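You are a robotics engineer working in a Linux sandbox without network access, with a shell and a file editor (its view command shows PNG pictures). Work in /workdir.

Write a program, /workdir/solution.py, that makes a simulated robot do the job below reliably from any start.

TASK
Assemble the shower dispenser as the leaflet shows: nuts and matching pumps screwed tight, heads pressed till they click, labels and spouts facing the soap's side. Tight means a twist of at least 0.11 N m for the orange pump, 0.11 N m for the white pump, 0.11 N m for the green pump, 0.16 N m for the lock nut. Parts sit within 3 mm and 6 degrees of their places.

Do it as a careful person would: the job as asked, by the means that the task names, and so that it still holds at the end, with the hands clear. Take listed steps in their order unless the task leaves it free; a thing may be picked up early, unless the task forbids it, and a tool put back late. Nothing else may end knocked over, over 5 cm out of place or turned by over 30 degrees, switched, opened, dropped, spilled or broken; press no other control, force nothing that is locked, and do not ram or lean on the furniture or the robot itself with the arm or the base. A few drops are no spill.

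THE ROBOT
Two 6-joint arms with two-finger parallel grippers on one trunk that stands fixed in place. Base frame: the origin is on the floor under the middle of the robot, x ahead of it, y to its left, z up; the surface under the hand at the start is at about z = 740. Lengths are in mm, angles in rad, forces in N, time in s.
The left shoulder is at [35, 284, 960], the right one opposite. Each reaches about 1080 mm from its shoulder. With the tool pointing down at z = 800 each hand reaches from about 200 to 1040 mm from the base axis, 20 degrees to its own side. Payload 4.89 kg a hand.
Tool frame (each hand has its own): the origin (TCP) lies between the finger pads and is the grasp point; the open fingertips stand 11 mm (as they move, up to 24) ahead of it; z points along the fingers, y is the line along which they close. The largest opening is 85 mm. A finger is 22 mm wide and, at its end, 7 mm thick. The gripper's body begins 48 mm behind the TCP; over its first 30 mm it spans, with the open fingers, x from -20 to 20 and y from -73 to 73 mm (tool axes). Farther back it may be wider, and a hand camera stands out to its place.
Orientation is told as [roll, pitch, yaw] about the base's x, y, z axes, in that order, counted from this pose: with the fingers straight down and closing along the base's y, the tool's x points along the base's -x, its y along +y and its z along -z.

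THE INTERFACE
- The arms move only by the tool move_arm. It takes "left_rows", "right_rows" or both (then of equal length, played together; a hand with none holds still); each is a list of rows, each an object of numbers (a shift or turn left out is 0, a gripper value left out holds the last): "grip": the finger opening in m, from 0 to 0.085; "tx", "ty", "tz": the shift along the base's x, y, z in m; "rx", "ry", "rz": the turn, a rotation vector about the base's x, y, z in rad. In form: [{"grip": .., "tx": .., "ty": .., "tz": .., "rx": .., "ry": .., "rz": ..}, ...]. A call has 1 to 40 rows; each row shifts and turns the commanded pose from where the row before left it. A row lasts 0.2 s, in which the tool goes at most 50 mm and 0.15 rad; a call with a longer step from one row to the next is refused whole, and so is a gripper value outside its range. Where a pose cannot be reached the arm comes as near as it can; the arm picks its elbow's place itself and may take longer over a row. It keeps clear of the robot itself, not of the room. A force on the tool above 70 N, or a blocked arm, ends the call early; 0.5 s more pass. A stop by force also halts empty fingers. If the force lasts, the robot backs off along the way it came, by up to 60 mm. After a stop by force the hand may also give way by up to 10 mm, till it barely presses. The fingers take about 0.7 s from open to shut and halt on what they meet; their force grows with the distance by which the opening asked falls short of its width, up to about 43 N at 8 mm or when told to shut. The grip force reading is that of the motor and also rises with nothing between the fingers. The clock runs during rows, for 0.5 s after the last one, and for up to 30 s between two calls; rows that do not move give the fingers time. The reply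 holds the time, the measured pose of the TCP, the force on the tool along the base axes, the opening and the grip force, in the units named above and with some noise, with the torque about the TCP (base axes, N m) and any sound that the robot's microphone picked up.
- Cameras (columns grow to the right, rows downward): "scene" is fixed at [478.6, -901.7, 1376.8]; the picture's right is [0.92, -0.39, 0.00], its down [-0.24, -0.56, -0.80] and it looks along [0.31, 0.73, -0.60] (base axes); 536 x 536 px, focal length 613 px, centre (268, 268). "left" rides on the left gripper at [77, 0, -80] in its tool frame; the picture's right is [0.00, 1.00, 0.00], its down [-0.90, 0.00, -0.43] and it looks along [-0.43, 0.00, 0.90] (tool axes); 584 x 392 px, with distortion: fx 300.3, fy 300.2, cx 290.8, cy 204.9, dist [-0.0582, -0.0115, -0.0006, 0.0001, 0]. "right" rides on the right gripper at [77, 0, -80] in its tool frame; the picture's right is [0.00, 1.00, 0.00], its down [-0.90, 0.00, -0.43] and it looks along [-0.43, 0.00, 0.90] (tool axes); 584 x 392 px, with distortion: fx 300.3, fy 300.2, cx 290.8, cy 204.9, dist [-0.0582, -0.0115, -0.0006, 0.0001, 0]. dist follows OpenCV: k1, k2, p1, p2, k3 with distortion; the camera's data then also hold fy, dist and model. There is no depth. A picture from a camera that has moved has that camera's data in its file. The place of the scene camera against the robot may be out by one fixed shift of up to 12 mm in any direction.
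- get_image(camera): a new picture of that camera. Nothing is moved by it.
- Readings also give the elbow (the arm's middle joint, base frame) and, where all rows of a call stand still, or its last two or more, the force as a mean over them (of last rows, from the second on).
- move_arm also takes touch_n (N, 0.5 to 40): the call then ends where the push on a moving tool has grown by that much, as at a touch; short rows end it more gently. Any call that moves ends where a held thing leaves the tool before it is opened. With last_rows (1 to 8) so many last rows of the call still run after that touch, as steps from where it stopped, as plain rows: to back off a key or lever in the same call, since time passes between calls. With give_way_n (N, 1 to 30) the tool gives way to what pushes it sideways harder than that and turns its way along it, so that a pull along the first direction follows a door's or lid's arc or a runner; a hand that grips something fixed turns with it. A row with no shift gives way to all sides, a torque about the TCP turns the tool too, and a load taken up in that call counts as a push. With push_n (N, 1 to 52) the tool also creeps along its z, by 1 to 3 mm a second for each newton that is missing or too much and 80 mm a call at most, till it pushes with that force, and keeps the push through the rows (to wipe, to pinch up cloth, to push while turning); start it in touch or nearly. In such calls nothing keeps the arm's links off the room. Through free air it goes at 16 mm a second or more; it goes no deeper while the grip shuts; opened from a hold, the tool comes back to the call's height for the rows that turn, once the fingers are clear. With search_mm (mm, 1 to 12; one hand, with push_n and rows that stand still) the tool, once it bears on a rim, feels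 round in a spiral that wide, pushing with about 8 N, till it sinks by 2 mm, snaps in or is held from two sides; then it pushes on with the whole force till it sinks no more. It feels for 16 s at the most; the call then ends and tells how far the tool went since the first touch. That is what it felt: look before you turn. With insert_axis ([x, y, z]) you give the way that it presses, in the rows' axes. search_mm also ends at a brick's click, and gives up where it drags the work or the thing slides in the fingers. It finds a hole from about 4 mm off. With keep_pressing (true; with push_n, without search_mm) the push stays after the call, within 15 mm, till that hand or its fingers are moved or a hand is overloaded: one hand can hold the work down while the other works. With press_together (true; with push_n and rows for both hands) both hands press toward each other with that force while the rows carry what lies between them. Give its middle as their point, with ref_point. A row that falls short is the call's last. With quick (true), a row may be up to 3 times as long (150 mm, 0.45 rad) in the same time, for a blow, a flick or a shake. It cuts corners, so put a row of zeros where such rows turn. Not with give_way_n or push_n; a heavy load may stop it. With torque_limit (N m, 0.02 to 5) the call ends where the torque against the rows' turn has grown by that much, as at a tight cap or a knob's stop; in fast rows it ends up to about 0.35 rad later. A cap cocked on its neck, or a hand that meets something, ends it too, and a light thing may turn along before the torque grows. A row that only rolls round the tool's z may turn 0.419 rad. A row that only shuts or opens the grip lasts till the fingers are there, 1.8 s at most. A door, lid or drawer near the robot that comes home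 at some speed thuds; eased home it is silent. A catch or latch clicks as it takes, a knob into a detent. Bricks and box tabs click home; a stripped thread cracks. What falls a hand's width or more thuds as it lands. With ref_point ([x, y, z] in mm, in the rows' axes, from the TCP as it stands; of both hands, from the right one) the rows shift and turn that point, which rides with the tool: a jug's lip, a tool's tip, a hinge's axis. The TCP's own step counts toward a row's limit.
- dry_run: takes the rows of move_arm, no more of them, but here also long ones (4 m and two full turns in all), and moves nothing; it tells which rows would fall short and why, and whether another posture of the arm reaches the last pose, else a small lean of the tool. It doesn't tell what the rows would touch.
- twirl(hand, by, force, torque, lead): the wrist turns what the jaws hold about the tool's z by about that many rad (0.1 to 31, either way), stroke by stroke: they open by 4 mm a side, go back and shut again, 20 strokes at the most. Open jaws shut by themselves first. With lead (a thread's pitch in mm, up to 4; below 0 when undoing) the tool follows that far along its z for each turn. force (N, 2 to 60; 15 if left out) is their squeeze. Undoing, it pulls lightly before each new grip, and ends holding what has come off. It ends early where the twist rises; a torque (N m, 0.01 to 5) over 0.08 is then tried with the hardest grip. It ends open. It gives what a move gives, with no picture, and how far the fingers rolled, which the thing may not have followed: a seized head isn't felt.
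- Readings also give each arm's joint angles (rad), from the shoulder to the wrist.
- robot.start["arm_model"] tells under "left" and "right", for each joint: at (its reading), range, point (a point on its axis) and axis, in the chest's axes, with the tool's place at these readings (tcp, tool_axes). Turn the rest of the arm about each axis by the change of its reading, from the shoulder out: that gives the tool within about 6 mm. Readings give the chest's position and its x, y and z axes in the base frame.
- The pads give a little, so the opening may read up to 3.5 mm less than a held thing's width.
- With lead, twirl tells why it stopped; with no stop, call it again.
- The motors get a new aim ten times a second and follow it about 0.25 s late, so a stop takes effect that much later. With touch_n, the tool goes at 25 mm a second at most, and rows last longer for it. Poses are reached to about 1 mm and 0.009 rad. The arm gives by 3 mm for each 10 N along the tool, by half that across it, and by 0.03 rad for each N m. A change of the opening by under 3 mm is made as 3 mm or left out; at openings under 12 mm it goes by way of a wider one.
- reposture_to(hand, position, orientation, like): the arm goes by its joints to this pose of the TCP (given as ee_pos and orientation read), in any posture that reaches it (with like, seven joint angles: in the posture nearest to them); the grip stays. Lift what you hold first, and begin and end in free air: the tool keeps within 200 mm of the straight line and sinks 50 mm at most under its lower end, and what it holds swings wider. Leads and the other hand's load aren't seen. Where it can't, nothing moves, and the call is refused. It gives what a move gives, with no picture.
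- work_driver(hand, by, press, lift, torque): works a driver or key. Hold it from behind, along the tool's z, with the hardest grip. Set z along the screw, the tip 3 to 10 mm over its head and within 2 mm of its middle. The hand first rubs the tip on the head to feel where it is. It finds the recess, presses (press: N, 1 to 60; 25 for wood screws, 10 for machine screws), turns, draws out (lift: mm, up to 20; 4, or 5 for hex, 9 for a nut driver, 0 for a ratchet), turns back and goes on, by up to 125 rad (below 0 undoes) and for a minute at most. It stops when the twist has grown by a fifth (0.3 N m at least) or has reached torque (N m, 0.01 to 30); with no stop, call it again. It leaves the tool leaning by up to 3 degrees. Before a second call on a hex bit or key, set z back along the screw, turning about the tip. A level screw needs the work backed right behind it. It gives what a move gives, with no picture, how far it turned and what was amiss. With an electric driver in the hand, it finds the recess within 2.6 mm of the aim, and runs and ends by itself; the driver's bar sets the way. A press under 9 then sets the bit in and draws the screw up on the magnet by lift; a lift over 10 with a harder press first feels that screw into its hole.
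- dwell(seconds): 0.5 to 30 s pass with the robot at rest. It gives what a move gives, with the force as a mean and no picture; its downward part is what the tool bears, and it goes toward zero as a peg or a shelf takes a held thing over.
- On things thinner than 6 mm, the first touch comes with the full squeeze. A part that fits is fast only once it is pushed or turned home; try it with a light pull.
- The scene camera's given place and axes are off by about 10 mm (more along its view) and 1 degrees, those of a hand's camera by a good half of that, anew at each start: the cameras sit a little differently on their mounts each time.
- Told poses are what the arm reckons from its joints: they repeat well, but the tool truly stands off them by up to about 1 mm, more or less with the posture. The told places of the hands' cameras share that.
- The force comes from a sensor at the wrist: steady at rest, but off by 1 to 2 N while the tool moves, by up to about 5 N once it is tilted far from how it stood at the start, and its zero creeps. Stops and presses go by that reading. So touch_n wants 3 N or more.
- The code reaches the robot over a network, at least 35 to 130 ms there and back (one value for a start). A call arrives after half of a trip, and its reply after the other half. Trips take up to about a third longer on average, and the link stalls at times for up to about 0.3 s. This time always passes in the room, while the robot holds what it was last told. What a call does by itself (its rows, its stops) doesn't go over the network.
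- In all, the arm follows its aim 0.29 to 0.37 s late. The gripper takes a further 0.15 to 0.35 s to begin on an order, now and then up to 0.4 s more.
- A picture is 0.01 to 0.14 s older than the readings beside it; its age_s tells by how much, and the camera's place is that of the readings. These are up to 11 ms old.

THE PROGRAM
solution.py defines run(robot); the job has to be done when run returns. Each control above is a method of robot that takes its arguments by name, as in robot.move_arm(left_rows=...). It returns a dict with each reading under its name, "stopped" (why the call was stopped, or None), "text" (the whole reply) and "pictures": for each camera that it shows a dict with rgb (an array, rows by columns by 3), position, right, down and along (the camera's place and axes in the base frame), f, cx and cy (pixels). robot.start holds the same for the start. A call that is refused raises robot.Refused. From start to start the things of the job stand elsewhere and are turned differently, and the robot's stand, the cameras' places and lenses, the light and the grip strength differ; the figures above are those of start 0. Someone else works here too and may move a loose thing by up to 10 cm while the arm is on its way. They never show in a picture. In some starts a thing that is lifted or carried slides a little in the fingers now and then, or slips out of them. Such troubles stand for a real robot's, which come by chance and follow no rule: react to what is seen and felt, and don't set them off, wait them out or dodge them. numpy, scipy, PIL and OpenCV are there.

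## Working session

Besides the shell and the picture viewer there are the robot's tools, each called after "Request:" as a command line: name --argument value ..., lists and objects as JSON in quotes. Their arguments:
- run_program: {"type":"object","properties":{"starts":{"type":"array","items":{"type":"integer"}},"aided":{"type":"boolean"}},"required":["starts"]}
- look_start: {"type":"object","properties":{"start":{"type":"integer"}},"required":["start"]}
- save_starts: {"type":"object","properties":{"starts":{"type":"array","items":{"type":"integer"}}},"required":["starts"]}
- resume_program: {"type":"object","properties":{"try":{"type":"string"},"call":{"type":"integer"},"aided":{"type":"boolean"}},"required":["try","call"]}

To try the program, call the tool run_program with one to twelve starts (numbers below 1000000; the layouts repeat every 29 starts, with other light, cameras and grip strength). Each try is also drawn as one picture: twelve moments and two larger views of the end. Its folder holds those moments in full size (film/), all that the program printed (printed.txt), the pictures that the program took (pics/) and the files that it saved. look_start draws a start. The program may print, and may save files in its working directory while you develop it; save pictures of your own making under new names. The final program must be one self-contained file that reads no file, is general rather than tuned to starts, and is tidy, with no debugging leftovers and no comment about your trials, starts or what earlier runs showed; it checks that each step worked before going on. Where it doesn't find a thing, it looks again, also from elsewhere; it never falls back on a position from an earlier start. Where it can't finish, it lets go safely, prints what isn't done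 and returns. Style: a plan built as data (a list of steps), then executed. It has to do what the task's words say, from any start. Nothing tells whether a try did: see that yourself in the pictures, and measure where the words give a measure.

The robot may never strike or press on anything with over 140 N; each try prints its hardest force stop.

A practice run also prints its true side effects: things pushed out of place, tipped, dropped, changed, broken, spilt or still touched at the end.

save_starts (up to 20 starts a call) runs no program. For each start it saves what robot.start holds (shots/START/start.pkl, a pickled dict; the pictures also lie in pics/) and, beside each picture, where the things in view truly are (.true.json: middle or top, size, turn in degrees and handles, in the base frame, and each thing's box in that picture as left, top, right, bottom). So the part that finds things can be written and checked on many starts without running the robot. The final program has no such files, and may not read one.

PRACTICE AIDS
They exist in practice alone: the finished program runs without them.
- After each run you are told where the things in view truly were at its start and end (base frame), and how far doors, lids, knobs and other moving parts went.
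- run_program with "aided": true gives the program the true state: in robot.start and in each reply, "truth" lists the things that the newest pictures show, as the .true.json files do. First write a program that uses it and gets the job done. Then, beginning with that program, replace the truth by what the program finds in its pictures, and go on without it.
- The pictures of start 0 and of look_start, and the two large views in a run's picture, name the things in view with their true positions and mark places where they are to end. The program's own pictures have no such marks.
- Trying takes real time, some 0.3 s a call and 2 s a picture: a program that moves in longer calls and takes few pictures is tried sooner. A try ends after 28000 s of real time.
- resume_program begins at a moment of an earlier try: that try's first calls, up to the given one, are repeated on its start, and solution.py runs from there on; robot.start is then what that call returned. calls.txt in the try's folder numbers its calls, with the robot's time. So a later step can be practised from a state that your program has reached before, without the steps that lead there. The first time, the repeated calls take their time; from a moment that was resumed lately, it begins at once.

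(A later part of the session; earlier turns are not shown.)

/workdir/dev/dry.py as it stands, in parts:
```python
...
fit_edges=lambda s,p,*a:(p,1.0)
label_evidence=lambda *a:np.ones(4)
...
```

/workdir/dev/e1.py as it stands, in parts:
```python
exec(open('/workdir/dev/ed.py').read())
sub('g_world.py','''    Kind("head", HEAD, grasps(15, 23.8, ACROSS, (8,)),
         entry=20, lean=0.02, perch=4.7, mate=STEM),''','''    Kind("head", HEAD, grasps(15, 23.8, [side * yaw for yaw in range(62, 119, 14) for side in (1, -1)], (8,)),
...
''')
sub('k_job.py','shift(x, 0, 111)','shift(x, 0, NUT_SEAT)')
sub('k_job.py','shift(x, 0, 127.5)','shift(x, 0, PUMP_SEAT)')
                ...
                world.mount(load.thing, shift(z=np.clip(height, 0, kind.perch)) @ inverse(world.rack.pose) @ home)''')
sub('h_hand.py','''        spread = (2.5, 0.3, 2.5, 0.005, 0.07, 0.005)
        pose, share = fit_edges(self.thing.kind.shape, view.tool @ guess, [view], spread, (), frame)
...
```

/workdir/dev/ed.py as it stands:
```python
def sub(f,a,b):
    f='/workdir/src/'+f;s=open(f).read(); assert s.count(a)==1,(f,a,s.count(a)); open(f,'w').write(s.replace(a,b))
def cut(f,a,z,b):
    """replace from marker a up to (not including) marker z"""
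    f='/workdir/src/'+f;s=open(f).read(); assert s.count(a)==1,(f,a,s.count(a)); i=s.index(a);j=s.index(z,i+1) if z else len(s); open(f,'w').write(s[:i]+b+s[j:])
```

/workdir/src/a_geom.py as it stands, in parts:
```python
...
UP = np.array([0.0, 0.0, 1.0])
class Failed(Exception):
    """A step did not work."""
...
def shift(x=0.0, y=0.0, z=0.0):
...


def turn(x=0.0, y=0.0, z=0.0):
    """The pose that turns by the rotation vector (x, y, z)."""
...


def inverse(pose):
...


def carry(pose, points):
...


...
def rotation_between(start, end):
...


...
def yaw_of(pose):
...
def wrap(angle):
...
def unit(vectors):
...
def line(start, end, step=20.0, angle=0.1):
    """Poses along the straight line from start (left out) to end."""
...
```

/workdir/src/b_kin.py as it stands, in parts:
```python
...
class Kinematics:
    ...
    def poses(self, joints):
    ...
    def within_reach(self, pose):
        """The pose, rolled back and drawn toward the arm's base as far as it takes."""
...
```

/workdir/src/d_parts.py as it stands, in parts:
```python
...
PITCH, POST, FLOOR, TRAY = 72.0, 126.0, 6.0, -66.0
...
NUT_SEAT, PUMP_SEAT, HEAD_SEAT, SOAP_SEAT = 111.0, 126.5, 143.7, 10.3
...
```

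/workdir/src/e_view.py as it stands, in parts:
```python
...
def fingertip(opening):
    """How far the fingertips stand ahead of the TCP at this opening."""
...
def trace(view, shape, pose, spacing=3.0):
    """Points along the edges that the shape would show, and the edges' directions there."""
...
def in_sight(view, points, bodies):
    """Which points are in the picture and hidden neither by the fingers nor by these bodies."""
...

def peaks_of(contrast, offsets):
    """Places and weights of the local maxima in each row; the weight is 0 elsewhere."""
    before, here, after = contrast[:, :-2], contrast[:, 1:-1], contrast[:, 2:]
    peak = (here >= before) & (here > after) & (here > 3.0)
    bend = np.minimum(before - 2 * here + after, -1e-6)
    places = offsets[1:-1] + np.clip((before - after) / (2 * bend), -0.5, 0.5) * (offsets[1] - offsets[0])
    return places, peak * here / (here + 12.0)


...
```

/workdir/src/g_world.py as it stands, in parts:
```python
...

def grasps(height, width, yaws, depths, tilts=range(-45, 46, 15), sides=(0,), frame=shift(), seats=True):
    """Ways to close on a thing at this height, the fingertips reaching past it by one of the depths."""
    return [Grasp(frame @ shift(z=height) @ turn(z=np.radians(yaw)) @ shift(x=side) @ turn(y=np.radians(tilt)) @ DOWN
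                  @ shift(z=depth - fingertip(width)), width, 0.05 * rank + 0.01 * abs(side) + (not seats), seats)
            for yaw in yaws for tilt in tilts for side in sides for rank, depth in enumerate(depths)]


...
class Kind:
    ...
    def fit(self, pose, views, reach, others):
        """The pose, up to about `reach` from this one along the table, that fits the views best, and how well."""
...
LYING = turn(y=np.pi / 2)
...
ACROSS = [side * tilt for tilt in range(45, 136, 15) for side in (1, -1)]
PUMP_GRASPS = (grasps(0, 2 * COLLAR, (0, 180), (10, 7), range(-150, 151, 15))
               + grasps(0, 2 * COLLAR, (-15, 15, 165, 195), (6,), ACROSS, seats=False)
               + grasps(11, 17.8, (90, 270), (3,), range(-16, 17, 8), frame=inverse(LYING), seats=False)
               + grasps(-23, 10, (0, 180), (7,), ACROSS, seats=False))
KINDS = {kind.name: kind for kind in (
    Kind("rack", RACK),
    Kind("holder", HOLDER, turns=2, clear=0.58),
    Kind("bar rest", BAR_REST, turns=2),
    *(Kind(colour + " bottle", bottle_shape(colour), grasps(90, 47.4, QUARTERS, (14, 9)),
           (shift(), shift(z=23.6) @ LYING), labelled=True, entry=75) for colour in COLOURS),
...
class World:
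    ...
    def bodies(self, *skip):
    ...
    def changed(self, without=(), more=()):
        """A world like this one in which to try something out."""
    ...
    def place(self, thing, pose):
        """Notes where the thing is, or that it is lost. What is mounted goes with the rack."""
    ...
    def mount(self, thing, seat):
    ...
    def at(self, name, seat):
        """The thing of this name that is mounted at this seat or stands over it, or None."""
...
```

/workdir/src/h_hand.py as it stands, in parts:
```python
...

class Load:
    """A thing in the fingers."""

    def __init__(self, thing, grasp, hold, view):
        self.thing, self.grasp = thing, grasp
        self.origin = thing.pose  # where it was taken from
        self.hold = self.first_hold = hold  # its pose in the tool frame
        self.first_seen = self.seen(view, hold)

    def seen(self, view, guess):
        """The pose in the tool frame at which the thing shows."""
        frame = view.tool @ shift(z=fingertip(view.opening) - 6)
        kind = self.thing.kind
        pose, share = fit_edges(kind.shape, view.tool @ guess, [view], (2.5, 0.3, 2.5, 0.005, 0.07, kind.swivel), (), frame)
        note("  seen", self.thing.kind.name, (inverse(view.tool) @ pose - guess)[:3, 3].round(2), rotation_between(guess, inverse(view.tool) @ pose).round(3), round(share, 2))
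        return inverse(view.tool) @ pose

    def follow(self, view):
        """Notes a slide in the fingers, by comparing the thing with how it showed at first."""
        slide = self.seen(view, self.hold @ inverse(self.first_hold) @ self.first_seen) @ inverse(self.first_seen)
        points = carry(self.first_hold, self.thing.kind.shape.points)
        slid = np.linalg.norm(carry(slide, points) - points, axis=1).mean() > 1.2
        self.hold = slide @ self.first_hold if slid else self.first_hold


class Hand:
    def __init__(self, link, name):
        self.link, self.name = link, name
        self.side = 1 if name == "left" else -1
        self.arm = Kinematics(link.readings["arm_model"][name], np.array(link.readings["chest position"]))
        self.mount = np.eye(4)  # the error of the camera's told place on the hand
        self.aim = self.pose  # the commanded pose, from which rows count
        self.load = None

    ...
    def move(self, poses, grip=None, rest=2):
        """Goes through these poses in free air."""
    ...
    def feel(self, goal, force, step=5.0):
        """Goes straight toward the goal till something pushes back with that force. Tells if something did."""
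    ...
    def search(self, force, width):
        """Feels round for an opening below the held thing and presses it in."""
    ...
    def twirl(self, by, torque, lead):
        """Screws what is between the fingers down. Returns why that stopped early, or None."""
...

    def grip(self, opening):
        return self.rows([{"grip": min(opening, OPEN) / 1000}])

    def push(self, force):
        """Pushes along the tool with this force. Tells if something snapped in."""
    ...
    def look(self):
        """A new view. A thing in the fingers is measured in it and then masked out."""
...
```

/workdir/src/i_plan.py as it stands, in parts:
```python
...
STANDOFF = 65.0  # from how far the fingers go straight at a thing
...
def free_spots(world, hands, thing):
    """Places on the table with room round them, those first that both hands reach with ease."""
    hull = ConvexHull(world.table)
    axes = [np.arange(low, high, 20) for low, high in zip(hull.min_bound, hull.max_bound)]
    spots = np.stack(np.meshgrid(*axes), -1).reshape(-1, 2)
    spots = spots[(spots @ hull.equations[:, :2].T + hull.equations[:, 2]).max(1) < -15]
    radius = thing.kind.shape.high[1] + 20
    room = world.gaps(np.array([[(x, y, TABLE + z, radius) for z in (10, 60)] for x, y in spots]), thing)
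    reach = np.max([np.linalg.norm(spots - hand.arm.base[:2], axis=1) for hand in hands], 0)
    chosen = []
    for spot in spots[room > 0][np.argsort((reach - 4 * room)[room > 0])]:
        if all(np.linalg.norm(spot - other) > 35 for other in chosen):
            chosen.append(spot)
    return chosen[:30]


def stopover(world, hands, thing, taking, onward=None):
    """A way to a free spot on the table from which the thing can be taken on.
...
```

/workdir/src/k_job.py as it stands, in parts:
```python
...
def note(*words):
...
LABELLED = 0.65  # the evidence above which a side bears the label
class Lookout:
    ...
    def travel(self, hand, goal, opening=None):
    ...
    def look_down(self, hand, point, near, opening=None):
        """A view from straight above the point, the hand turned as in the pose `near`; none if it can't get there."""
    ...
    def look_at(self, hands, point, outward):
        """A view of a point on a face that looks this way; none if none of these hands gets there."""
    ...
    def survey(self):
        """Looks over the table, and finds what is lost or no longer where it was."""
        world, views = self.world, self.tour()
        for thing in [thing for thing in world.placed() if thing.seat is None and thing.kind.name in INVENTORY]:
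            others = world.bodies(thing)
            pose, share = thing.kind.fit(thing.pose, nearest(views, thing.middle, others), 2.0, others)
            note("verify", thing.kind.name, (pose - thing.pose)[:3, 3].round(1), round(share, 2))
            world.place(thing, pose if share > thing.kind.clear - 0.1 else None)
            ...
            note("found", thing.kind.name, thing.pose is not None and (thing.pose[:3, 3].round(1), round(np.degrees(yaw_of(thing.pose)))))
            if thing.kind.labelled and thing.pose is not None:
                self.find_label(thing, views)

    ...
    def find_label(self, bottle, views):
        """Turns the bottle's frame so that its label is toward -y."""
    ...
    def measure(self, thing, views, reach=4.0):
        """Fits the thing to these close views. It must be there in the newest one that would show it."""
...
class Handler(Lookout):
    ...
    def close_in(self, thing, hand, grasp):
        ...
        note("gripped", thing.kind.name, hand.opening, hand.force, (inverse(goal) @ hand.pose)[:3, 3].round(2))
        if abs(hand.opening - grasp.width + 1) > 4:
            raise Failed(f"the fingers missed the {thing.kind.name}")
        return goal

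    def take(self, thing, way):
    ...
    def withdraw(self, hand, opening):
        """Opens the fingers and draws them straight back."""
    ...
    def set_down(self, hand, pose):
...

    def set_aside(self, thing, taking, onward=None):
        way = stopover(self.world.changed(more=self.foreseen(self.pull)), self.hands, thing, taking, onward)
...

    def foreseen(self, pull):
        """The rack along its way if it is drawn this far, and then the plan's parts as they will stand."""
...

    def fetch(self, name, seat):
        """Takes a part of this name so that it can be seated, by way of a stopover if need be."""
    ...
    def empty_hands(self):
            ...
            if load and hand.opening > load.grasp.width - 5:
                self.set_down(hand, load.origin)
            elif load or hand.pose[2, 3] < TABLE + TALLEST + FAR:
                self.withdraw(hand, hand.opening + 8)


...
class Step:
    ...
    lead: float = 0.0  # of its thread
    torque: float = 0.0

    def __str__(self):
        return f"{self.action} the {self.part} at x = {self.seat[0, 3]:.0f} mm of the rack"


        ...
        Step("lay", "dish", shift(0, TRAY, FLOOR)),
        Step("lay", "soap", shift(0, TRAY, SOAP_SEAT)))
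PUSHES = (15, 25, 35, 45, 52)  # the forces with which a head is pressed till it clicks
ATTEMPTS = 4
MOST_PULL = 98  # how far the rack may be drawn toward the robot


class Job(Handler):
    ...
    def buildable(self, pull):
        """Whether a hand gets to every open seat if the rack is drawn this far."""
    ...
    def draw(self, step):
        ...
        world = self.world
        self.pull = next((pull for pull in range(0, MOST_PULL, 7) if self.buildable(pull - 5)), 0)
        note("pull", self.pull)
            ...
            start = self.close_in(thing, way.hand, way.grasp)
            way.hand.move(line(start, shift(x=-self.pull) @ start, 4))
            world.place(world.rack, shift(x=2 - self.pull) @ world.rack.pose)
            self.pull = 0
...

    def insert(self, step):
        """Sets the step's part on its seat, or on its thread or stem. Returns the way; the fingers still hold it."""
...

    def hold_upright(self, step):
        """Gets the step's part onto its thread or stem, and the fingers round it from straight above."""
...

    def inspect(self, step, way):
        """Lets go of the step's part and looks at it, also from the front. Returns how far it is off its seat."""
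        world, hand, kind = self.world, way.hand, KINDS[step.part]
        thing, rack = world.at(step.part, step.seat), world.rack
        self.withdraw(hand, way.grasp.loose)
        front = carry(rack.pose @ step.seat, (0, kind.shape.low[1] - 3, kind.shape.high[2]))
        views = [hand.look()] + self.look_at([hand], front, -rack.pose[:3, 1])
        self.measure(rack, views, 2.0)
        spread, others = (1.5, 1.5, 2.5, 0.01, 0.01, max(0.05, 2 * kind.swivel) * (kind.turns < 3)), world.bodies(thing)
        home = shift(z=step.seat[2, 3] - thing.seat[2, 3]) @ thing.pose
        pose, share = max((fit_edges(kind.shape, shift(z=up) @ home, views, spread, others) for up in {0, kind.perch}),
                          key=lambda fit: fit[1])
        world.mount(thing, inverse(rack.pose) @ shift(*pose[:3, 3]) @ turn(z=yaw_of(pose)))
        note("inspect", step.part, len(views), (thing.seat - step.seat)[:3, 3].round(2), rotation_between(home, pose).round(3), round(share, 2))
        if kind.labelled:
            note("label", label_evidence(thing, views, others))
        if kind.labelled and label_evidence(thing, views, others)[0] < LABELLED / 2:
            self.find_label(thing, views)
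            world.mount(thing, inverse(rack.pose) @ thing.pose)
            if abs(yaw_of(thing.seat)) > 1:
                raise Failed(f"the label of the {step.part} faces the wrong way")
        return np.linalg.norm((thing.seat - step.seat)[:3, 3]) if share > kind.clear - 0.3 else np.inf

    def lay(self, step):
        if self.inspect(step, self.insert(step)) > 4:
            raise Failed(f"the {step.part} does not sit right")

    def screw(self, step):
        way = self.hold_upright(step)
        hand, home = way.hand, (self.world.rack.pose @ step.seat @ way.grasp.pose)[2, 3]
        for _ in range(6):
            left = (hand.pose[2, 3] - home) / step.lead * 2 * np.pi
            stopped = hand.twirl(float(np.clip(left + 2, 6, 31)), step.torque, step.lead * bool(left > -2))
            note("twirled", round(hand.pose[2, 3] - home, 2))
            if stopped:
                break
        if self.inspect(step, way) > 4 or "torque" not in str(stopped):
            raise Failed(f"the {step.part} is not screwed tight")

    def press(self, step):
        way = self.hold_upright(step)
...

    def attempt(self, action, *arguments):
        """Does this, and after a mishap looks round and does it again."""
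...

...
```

```bash
cd /workdir && export OMP_NUM_THREADS=1 OPENBLAS_NUM_THREADS=1; cat > dev/e2.py <<'EOF'
exec(open('/workdir/dev/ed.py').read())
cut('h_hand.py','class Load:','class Hand:','''class Load:
    """A thing in the fingers."""

    def __init__(self, thing, grasp, hold, view):
        self.thing, self.grasp = thing, grasp
        self.origin = thing.pose if thing.seat is None else None  # where it lay on the table
        self.hold = self.first_hold = hold  # its pose in the tool frame
        self.first_seen = self.seen(view, hold)[0]
        self.slid = False

    def seen(self, view, guess):
        """The pose in the tool frame at which the thing shows, and how well."""
        kind, frame = self.thing.kind, view.tool @ shift(z=fingertip(view.opening) - 6)
        pose, share = fit_edges(kind.shape, view.tool @ guess, [view], (2, 0.3, 2, 0.005, 0.05, kind.swivel), (), frame)
        return inverse(view.tool) @ pose, share

    def follow(self, view):
        """Notes a slide in the fingers, by comparing the thing with how it showed at first."""
        seen, share = self.seen(view, self.hold @ inverse(self.first_hold) @ self.first_seen)
        apart = edges_apart(view, self.thing.kind.shape, view.tool @ self.first_seen, view.tool @ seen)
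        self.slid = apart > 1.0 or share < 0.45
        note("  seen", self.thing.kind.name, (seen - self.first_seen)[:3, 3].round(2), rotation_between(self.first_seen, seen).round(3), round(share, 2), "apart", round(apart, 2), "SLID" * bool(self.slid))
        self.hold = seen @ inverse(self.first_seen) @ self.first_hold if self.slid else self.first_hold


''')
sub('e_view.py','def peaks_of(','''def edges_apart(view, shape, pose, other):
    """How far apart, across the line of sight, the shape's edges show at these two poses."""
    points, directions = trace(view, shape, pose)
    across = ((carry(other @ inverse(pose), points) - points) * unit(np.cross(points - view.eye, directions))).sum(1)
    seen = in_sight(view, points, [(shape, pose)])
    return float(np.sqrt(across[seen] @ across[seen] / max(seen.sum(), 1)))


def peaks_of(''')
sub('h_hand.py','''    def grip(self, opening):''','''    def roll(self, angle, torque):
        """Rolls the tool till it meets this torque."""
        self.follow(line(self.aim, self.aim @ turn(z=angle), angle=0.02), torque_limit=torque)

    def grip(self, opening):''')
# grasps
sub('g_world.py','''def grasps(height, width, yaws, depths, tilts=range(-45, 46, 15), sides=(0,), frame=shift(), seats=True):''','''def grasps(height, width, yaws, depths, tilts=range(-45, 46, 15), sides=(0,), frame=shift(), cost=0.0):''')
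sub('g_world.py','''width, 0.05 * rank + 0.01 * abs(side) + (not seats), seats)''','''width, cost + 0.05 * rank + 0.01 * abs(side), not cost)''')
sub('g_world.py','''    """Ways to close on a thing at this height, the fingertips reaching past it by one of the depths."""''','''    """Ways to close on a thing at this height, the fingertips reaching past it by one of the depths.

    Those with a cost of their own only serve to shift the thing on the table.
    """''')
sub('g_world.py','(6,), ACROSS, seats=False)','(6,), ACROSS, cost=1)')
sub('g_world.py','frame=inverse(LYING), seats=False)','frame=inverse(LYING), cost=3)')
sub('g_world.py','(7,), ACROSS, seats=False)','(7,), ACROSS, cost=1.5)')
sub('i_plan.py','hull.equations[:, 2]).max(1) < -15]','hull.equations[:, 2]).max(1) < -25]')
# handler
sub('k_job.py','''        if abs(hand.opening - grasp.width + 1) > 4:
''','''        if hand.opening < grasp.width - 5:
            thing.pose = thing.seat = None
        if abs(hand.opening - grasp.width + 1) > 4:
''')
cut('k_job.py','    def set_aside(self','    def foreseen(','''    def way_aside(self, thing, taking, onward=None):
        way = stopover(self.world.changed(more=self.foreseen(self.pull)), self.hands, thing, taking, onward)
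        if way is None:
            raise Failed(f"there is no place to set the {thing.kind.name} down")
        return way

    def set_aside(self, thing, taking, onward=None):
        way = self.way_aside(thing, taking, onward)
        self.take(thing, way)
        self.set_down(way.hand, way.goal)

    def put_back(self, hand):
        """Sets what the hand holds down where it lay, or, if that has been tried, on a free spot."""
        load = hand.load
        pose, load.origin = load.origin, None
        if pose is None:
            held = [[other is hand and grasp is load.grasp for grasp in load.thing.kind.grasps] for other in self.hands]
            pose = self.way_aside(load.thing, np.where(held, 0, np.inf)).goal
        self.set_down(hand, pose)

''')
sub('k_job.py','''                self.set_down(hand, load.origin)
            elif''','''                self.put_back(hand)
            elif''')
sub('k_job.py','ATTEMPTS = 4','ATTEMPTS = 8')
sub('k_job.py','''MOST_PULL = 98  # how far the rack may be drawn toward the robot''','''MOST_PULL = 98  # how far the rack may be drawn toward the robot
SLACK = 5  # how far the hand goes before the rack follows''')
sub('k_job.py','''        self.pull = next((pull for pull in range(0, MOST_PULL, 7) if self.buildable(pull - 5)), 0)''','''        self.pull = next((pull for pull in range(0, MOST_PULL, 7) if self.buildable(pull - 7)), 0)''')
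sub('k_job.py','''line(start, shift(x=-self.pull) @ start, 4))
            world.place(world.rack, shift(x=2 - self.pull) @ world.rack.pose)''','''line(start, shift(x=-self.pull - SLACK) @ start, 4))
            world.place(world.rack, shift(x=-self.pull) @ world.rack.pose)''')
cut('k_job.py','    def insert(self, step):','    def hold_upright(','''    def bring(self, step):
        """Holds the step's part over its seat; one that slid on the way is taken anew. Returns way and views."""
        kind = KINDS[step.part]
        for regrips in range(3, -1, -1):
            way = self.fetch(step.part, step.seat)
            hand, load = way.hand, way.hand.load
            views = self.look_down(hand, way.goal[:3, 3] + UP * 10, way.goal @ inverse(load.hold))
            if not (load.slid and regrips):
                self.travel(hand, hand.arm.within_reach(shift(z=kind.perch + kind.entry) @ way.goal @ inverse(load.hold)))
                views.append(hand.look())
            if not (load.slid and regrips):
                return way, views
            self.put_back(hand)

    def insert(self, step):
        """Sets the step's part on its seat, or on its thread or stem. Returns the way; the fingers still hold it."""
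        world, kind = self.world, KINDS[step.part]
        way, views = self.bring(step)
        hand, load, seat = way.hand, way.hand.load, inverse(world.rack.pose) @ way.goal
        self.measure(world.rack, views, 2.0)
        home = world.rack.pose @ seat
        if kind.mate:
            home, share = fit_edges(kind.mate, home, views, (1, 1, 0, 0, 0, 0))
            note("mate", (home - world.rack.pose @ seat)[:3, 3].round(2), round(share, 2))
        goal, before = home @ inverse(load.hold), np.inf
        above = shift(z=kind.perch + kind.entry) @ goal
        hand.move(line(hand.aim, above, 10))
        while True:
            hand.feel(shift(z=goal[2, 3] - 3 - hand.aim[2, 3]) @ hand.aim, 4, 3)
            note("lowered", (hand.pose - goal)[:3, 3].round(2))
            height = hand.pose[2, 3] - goal[2, 3]
            if height < kind.perch + max(kind.drop, 3):
                world.mount(load.thing, shift(z=np.clip(height, 0, kind.perch)) @ inverse(world.rack.pose) @ home)
                hand.load = None
                return way
            if height > before - 2:
                hand.move(line(hand.aim, shift(z=above[2, 3] - hand.aim[2, 3]) @ hand.aim, 10))
                raise Failed(f"the {step.part} does not go in")
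            before = height
            hand.search(8, 3)

''')
cut('k_job.py','    def inspect(self','    def attempt(','''    def inspect(self, step, way):
        """Lets go of the step's part and checks, also from the front, that it sits on its seat."""
        world, hand, kind = self.world, way.hand, KINDS[step.part]
        thing, rack = world.at(step.part, step.seat), world.rack
        self.withdraw(hand, way.grasp.loose)
        front = carry(rack.pose @ step.seat, (0, kind.shape.low[1] - 3, kind.shape.high[2]))
        views = [hand.look()] + self.look_at([hand], front, -rack.pose[:3, 1])
        self.measure(rack, views, 2.0)
        spread, others = (1.5, 1.5, 2.5, 0.01, 0.01, max(0.05, 2 * kind.swivel) * (kind.turns < 3)), world.bodies(thing)
        home = shift(z=step.seat[2, 3] - thing.seat[2, 3]) @ thing.pose
        pose, share = max((fit_edges(kind.shape, shift(z=up) @ home, views, spread, others) for up in {0, kind.perch}),
                          key=lambda fit: fit[1])
        world.mount(thing, inverse(rack.pose) @ shift(*pose[:3, 3]) @ turn(z=yaw_of(pose)))
        note("inspect", step.part, len(views), (thing.seat - step.seat)[:3, 3].round(2), rotation_between(home, pose).round(3), round(share, 2))
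        if share < kind.clear - 0.3:
            thing.pose = thing.seat = None
            raise Failed(f"the {step.part} is not on its seat")
        if kind.labelled and label_evidence(thing, views, others)[0] < LABELLED / 2:
            self.find_label(thing, views)
            world.mount(thing, inverse(rack.pose) @ thing.pose)
        x, y, z = (thing.seat - step.seat)[:3, 3]
        askew = wrap(kind.turns * yaw_of(thing.seat)) / kind.turns if kind.turns < 3 else 0
        if np.hypot(x, y) > step.play or abs(z) > 3.3 or abs(askew) > 0.085:
            raise Failed(f"the {step.part} does not sit right")

    def lay(self, step):
        self.inspect(step, self.insert(step))

    def screw(self, step):
        way = self.hold_upright(step)
        hand, home = way.hand, (self.world.rack.pose @ step.seat @ way.grasp.pose)[2, 3]
        for _ in range(6):
            left = (hand.pose[2, 3] - home) / step.lead * 2 * np.pi
            stopped = hand.twirl(float(np.clip(left + 2, 6, 31)), step.torque, step.lead * bool(left > -2))
            note("twirled", round(hand.pose[2, 3] - home, 2))
            if stopped:
                break
        self.inspect(step, way)
        if "torque" not in str(stopped):
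            raise Failed(f"the {step.part} is not screwed tight")

    def press(self, step):
        way = self.hold_upright(step)
        hand, askew = way.hand, yaw_of(self.world.at(step.part, step.seat).seat)
        if abs(askew) > 0.03:
            hand.roll(askew, 0.05)
        if not any(hand.push(force) for force in PUSHES):
            self.withdraw(hand, way.grasp.loose)
            hand.grip(0)
            hand.feel(hand.aim @ shift(z=STANDOFF), 4)
            any(hand.push(force) for force in PUSHES[1:])
        self.inspect(step, way)

''')
sub('k_job.py','''    torque: float = 0.0
''','''    torque: float = 0.0
    play: float = 4.0  # how far to the side the part may show; all but the soap are guided by their seats
''')
sub('k_job.py','shift(0, TRAY, SOAP_SEAT))','shift(0, TRAY, SOAP_SEAT), play=2.2)')
sub('k_job.py','''            if thing.kind.labelled and thing.pose is not None:''','''            if thing.kind.labelled and thing.pose is not None:''')
EOF
python dev/e2.py && sed -i 's/^Load.seen=.*/Load.seen=lambda s,v,g:(g,1.0)/' dev/dry.py && time dev/all.sh dev/dry.py
```

```text
0 15s | oB:r wB:r gB:r bar:r nut:r nut:r oP:r wP:r wP:r gP:r head:l head:l head:r head:l head:r dish:l soap:r
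1 15s | oB:r wB:r gB:r bar:r nut:l nut:r oP:r wP:r gP:r head:l head:r head:l head:r dish:l soap:r soap:l
2 17s | oB:r wB:r gB:r bar:r nut:l nut:r oP:r wP:r gP:r gP:r head:l head:l head:r head:l head:r dish:l soap:l soap:l
3 20s | oB:r wB:r gB:r bar:l nut:l nut:r oP:l wP:r wP:r gP:r gP:r head:l head:l head:l dish:l soap:l
4 18s | oB:r wB:r gB:r bar:r nut:r wP:r nut:r oP:r wP:r gP:r gP:l head:l head:r head:l head:r dish:l soap:l
5 16s | oB:r wB:r gB:l bar:r nut:r nut:l nut:r oP:r wP:r gP:r head:l head:l head:l head:r dish:l soap:l
6 19s | oB:l wB:r gB:r bar:r nut:l nut:r oP:r oP:r wP:r wP:r gP:r head:l head:l head:l dish:l soap:l soap:l
7 25s | oB:r wB:r gB:r bar:r PULL63 head:l nut:l soap:r nut:l nut:l nut:r nut:r oP:r oP:l wP:l wP:r gP:r head:r head:l head:r head:l head:r dish:l soap:r soap:l
8 14s | oB:r wB:r gB:r bar:r nut:r nut:r oP:r wP:r wP:r gP:r head:l head:r head:l head:r dish:r soap:l
9 15s | oB:r wB:r gB:r bar:r nut:l nut:r oP:r wP:r wP:l gP:r head:l head:l head:l head:r dish:l soap:l
10 15s | oB:r wB:r gB:r bar:r nut:l nut:r nut:r oP:l wP:r gP:r head:l head:r head:l head:r head:r dish:l soap:l
11 18s | oB:r wB:r gB:r bar:r nut:r nut:r oP:r wP:r wP:l gP:r gP:l head:l head:l head:r head:r head:r dish:l soap:l
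12 19s | oB:r wB:r gB:r bar:r nut:r nut:r oP:r oP:l wP:r gP:r head:l head:l head:r head:l head:r dish:l soap:l
13 23s | oB:r wB:r gB:r bar:r nut:l nut:r oP:r oP:l wP:r wP:l gP:r gP:l head:l head:l head:r head:l head:r dish:r dish:l soap:l
14 17s | oB:r wB:r gB:r bar:r nut:r nut:r oP:r wP:r wP:r gP:r head:r head:l head:r head:l head:r dish:l soap:l
15 16s | oB:l wB:r gB:r bar:r nut:l nut:r oP:r oP:r wP:r gP:r head:r head:l head:r head:r head:r dish:l soap:r
16 15s | oB:l wB:r gB:r bar:r nut:r nut:r nut:r oP:r wP:r gP:r head:l head:l head:r head:l head:r dish:l soap:l
17 21s | oB:r wB:r gB:r NOVIEW bar:l PULL35 nut:r nut:r NOVIEW oP:r wP:r gP:r head:l head:l head:l dish:l soap:l
18 17s | oB:r wB:r gB:r bar:r nut:r nut:r oP:r oP:l wP:r gP:l head:l head:r head:r dish:l soap:r
19 14s | oB:r wB:r gB:r bar:r nut:r nut:r oP:r wP:r gP:r head:r head:r head:l head:r dish:l soap:l
20 16s | oB:r wB:r gB:r bar:r nut:r nut:r oP:r oP:l wP:r gP:r head:l head:l head:r head:r head:r dish:l soap:l
21 19s | oB:r wB:r gB:r bar:r nut:l nut:r oP:r oP:r wP:r wP:r gP:l head:l head:l head:r head:r dish:l soap:l
22 17s | oB:l wB:r gB:r bar:r nut:l nut:r nut:r oP:r oP:r wP:r wP:r gP:r head:l head:l head:l dish:l soap:l
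23 22s nut:r | oB:r wB:r gB:r bar:r nut:r nut:r oP:r oP:l wP:r wP:l gP:r gP:l head:l head:l head:r head:l head:r dish:l soap:r
24 20s | oB:r wB:r gB:r bar:r nut:r nut:l nut:r nut:r oP:r wP:r gP:l gP:l head:l head:l head:l head:r dish:l soap:l
25 18s soap:r | oB:r wB:r gB:r bar:r nut:l nut:l nut:r oP:r wP:r gP:r gP:r head:l head:l head:r head:l head:r dish:l soap:l
26 15s | oB:l wB:r gB:r bar:r nut:l nut:r oP:r wP:l gP:r gP:l head:l head:l head:l head:r dish:l soap:l soap:l
27 20s | oB:r wB:r gB:l bar:r nut:l nut:r nut:r oP:r oP:r wP:r wP:l gP:r head:l head:r head:l head:r dish:l soap:l
28 19s | oB:r wB:r gB:r bar:r nut:r nut:r oP:r wP:r gP:r head:l head:r head:l head:r dish:l soap:r soap:l
real	4m27.093s
user	8m2.206s
sys	0m3.353s
```

```bash
cd /workdir; ls; ls src dev runs; wc -l src/*.py; cat dev/res.sh mk.sh dev/lg.sh
```

```text
__pycache__
dev
mk.sh
pics
runs
shots
solution.py
src
src_old1
start0
tab.py
dev:
aided.py
all.sh
ba0.py
ba1.py
base0.py
cal005.pkl
cal007.pkl
cam.py
common.py
dry.py
e1.py
e2.py
ed.py
fing.py
fing2.py
g2.py
gather.py
inhand.py
lg.sh
lib.py
log.py
meas.py
mont.py
mosaic.py
offline.py
ortho.py
ov_bar.pkl
ov_bottle.pkl
ov_dish.pkl
ov_head.pkl
ov_holder.pkl
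ov_nut.pkl
ov_pump.pkl
ov_rack.pkl
ov_soap.pkl
res.sh
show.py
t1.py
t1.txt
t2.py
t3.py
tcal.py
tfind.py
tkin.py
tplan.py
truth.py
tsph.py
tune.py
tunelib.py
x1.py
x2.py
x3.py
x4.py
x5.py
x6.py
x7.py
x8.py
x9.py

runs:
002_start1
004_start0
005_start0
006_start29
006_start30
006_start31
007_start29
007_start30
007_start31
007_start36
008_start0
009_start0
010_start0
011_start0
012_start0
013_start0
014_start0
015_start0
016_start0
017_start0
018_start65
018_start72
018_start75
019_start87
019_start88
019_start89
019_start90
019_start91
019_start92
019_start93
019_start94
019_start95
019_start96
019_start97
019_start98
020_start100
020_start101
020_start102
020_start103
020_start104
020_start105
020_start106
020_start107
020_start99
021_start108
021_start109
021_start110
021_start111
021_start112
021_start113
021_start114
021_start115
022_start0
023_start0
024_start0
025_start118
025_start123
025_start130
025_start133

src:
a_geom.py
b_kin.py
c_solid.py
d_parts.py
e_view.py
f_calib.py
g_world.py
g_z_find.py
h_hand.py
i_plan.py
k_job.py
   92 src/a_geom.py
  100 src/b_kin.py
   95 src/c_solid.py
   62 src/d_parts.py
  219 src/e_view.py
   79 src/f_calib.py
  163 src/g_world.py
  163 src/g_z_find.py
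  165 src/h_hand.py
  177 src/i_plan.py
  484 src/k_job.py
 1799 total
#!/bin/bash
# usage: res.sh [run-prefix call]  -> builds a logging solution, resuming from that state if given
cd /workdir
if [ -n "$1" ]; then f=$(ls /workdir/runs/$1*/s$(printf %04d $2).pkl | head -1); sed -i "s#^RESUME=.*#RESUME='$f'#" dev/log.py; echo $f; else sed -i "s#^RESUME=.*#RESUME=None#" dev/log.py; fi
./mk.sh dev/log.py
#!/bin/bash
cd /workdir; cat src/*.py "$@" > solution.py; python -m py_compile solution.py
#!/bin/bash
# usage: lg.sh run from to  (call numbers)
f=$(ls -d /workdir/runs/$1* | head -1)/log.txt
awk -v a=$2 -v b=$3 '{ if (match($0,/^\[[0-9]+/)) n=substr($0,2,RLENGTH-1)+0; if (n>=a && n<=b) print }' $f | grep -v "${4:-guess\|verify}" | sed -e "s/stopped in row \([0-9]*\) ([a-z]* hand): the force on the tool change.\?.\?/touch\1/" -e "s/array//; s/  */ /g" | cut -c1-${W:-170}
```

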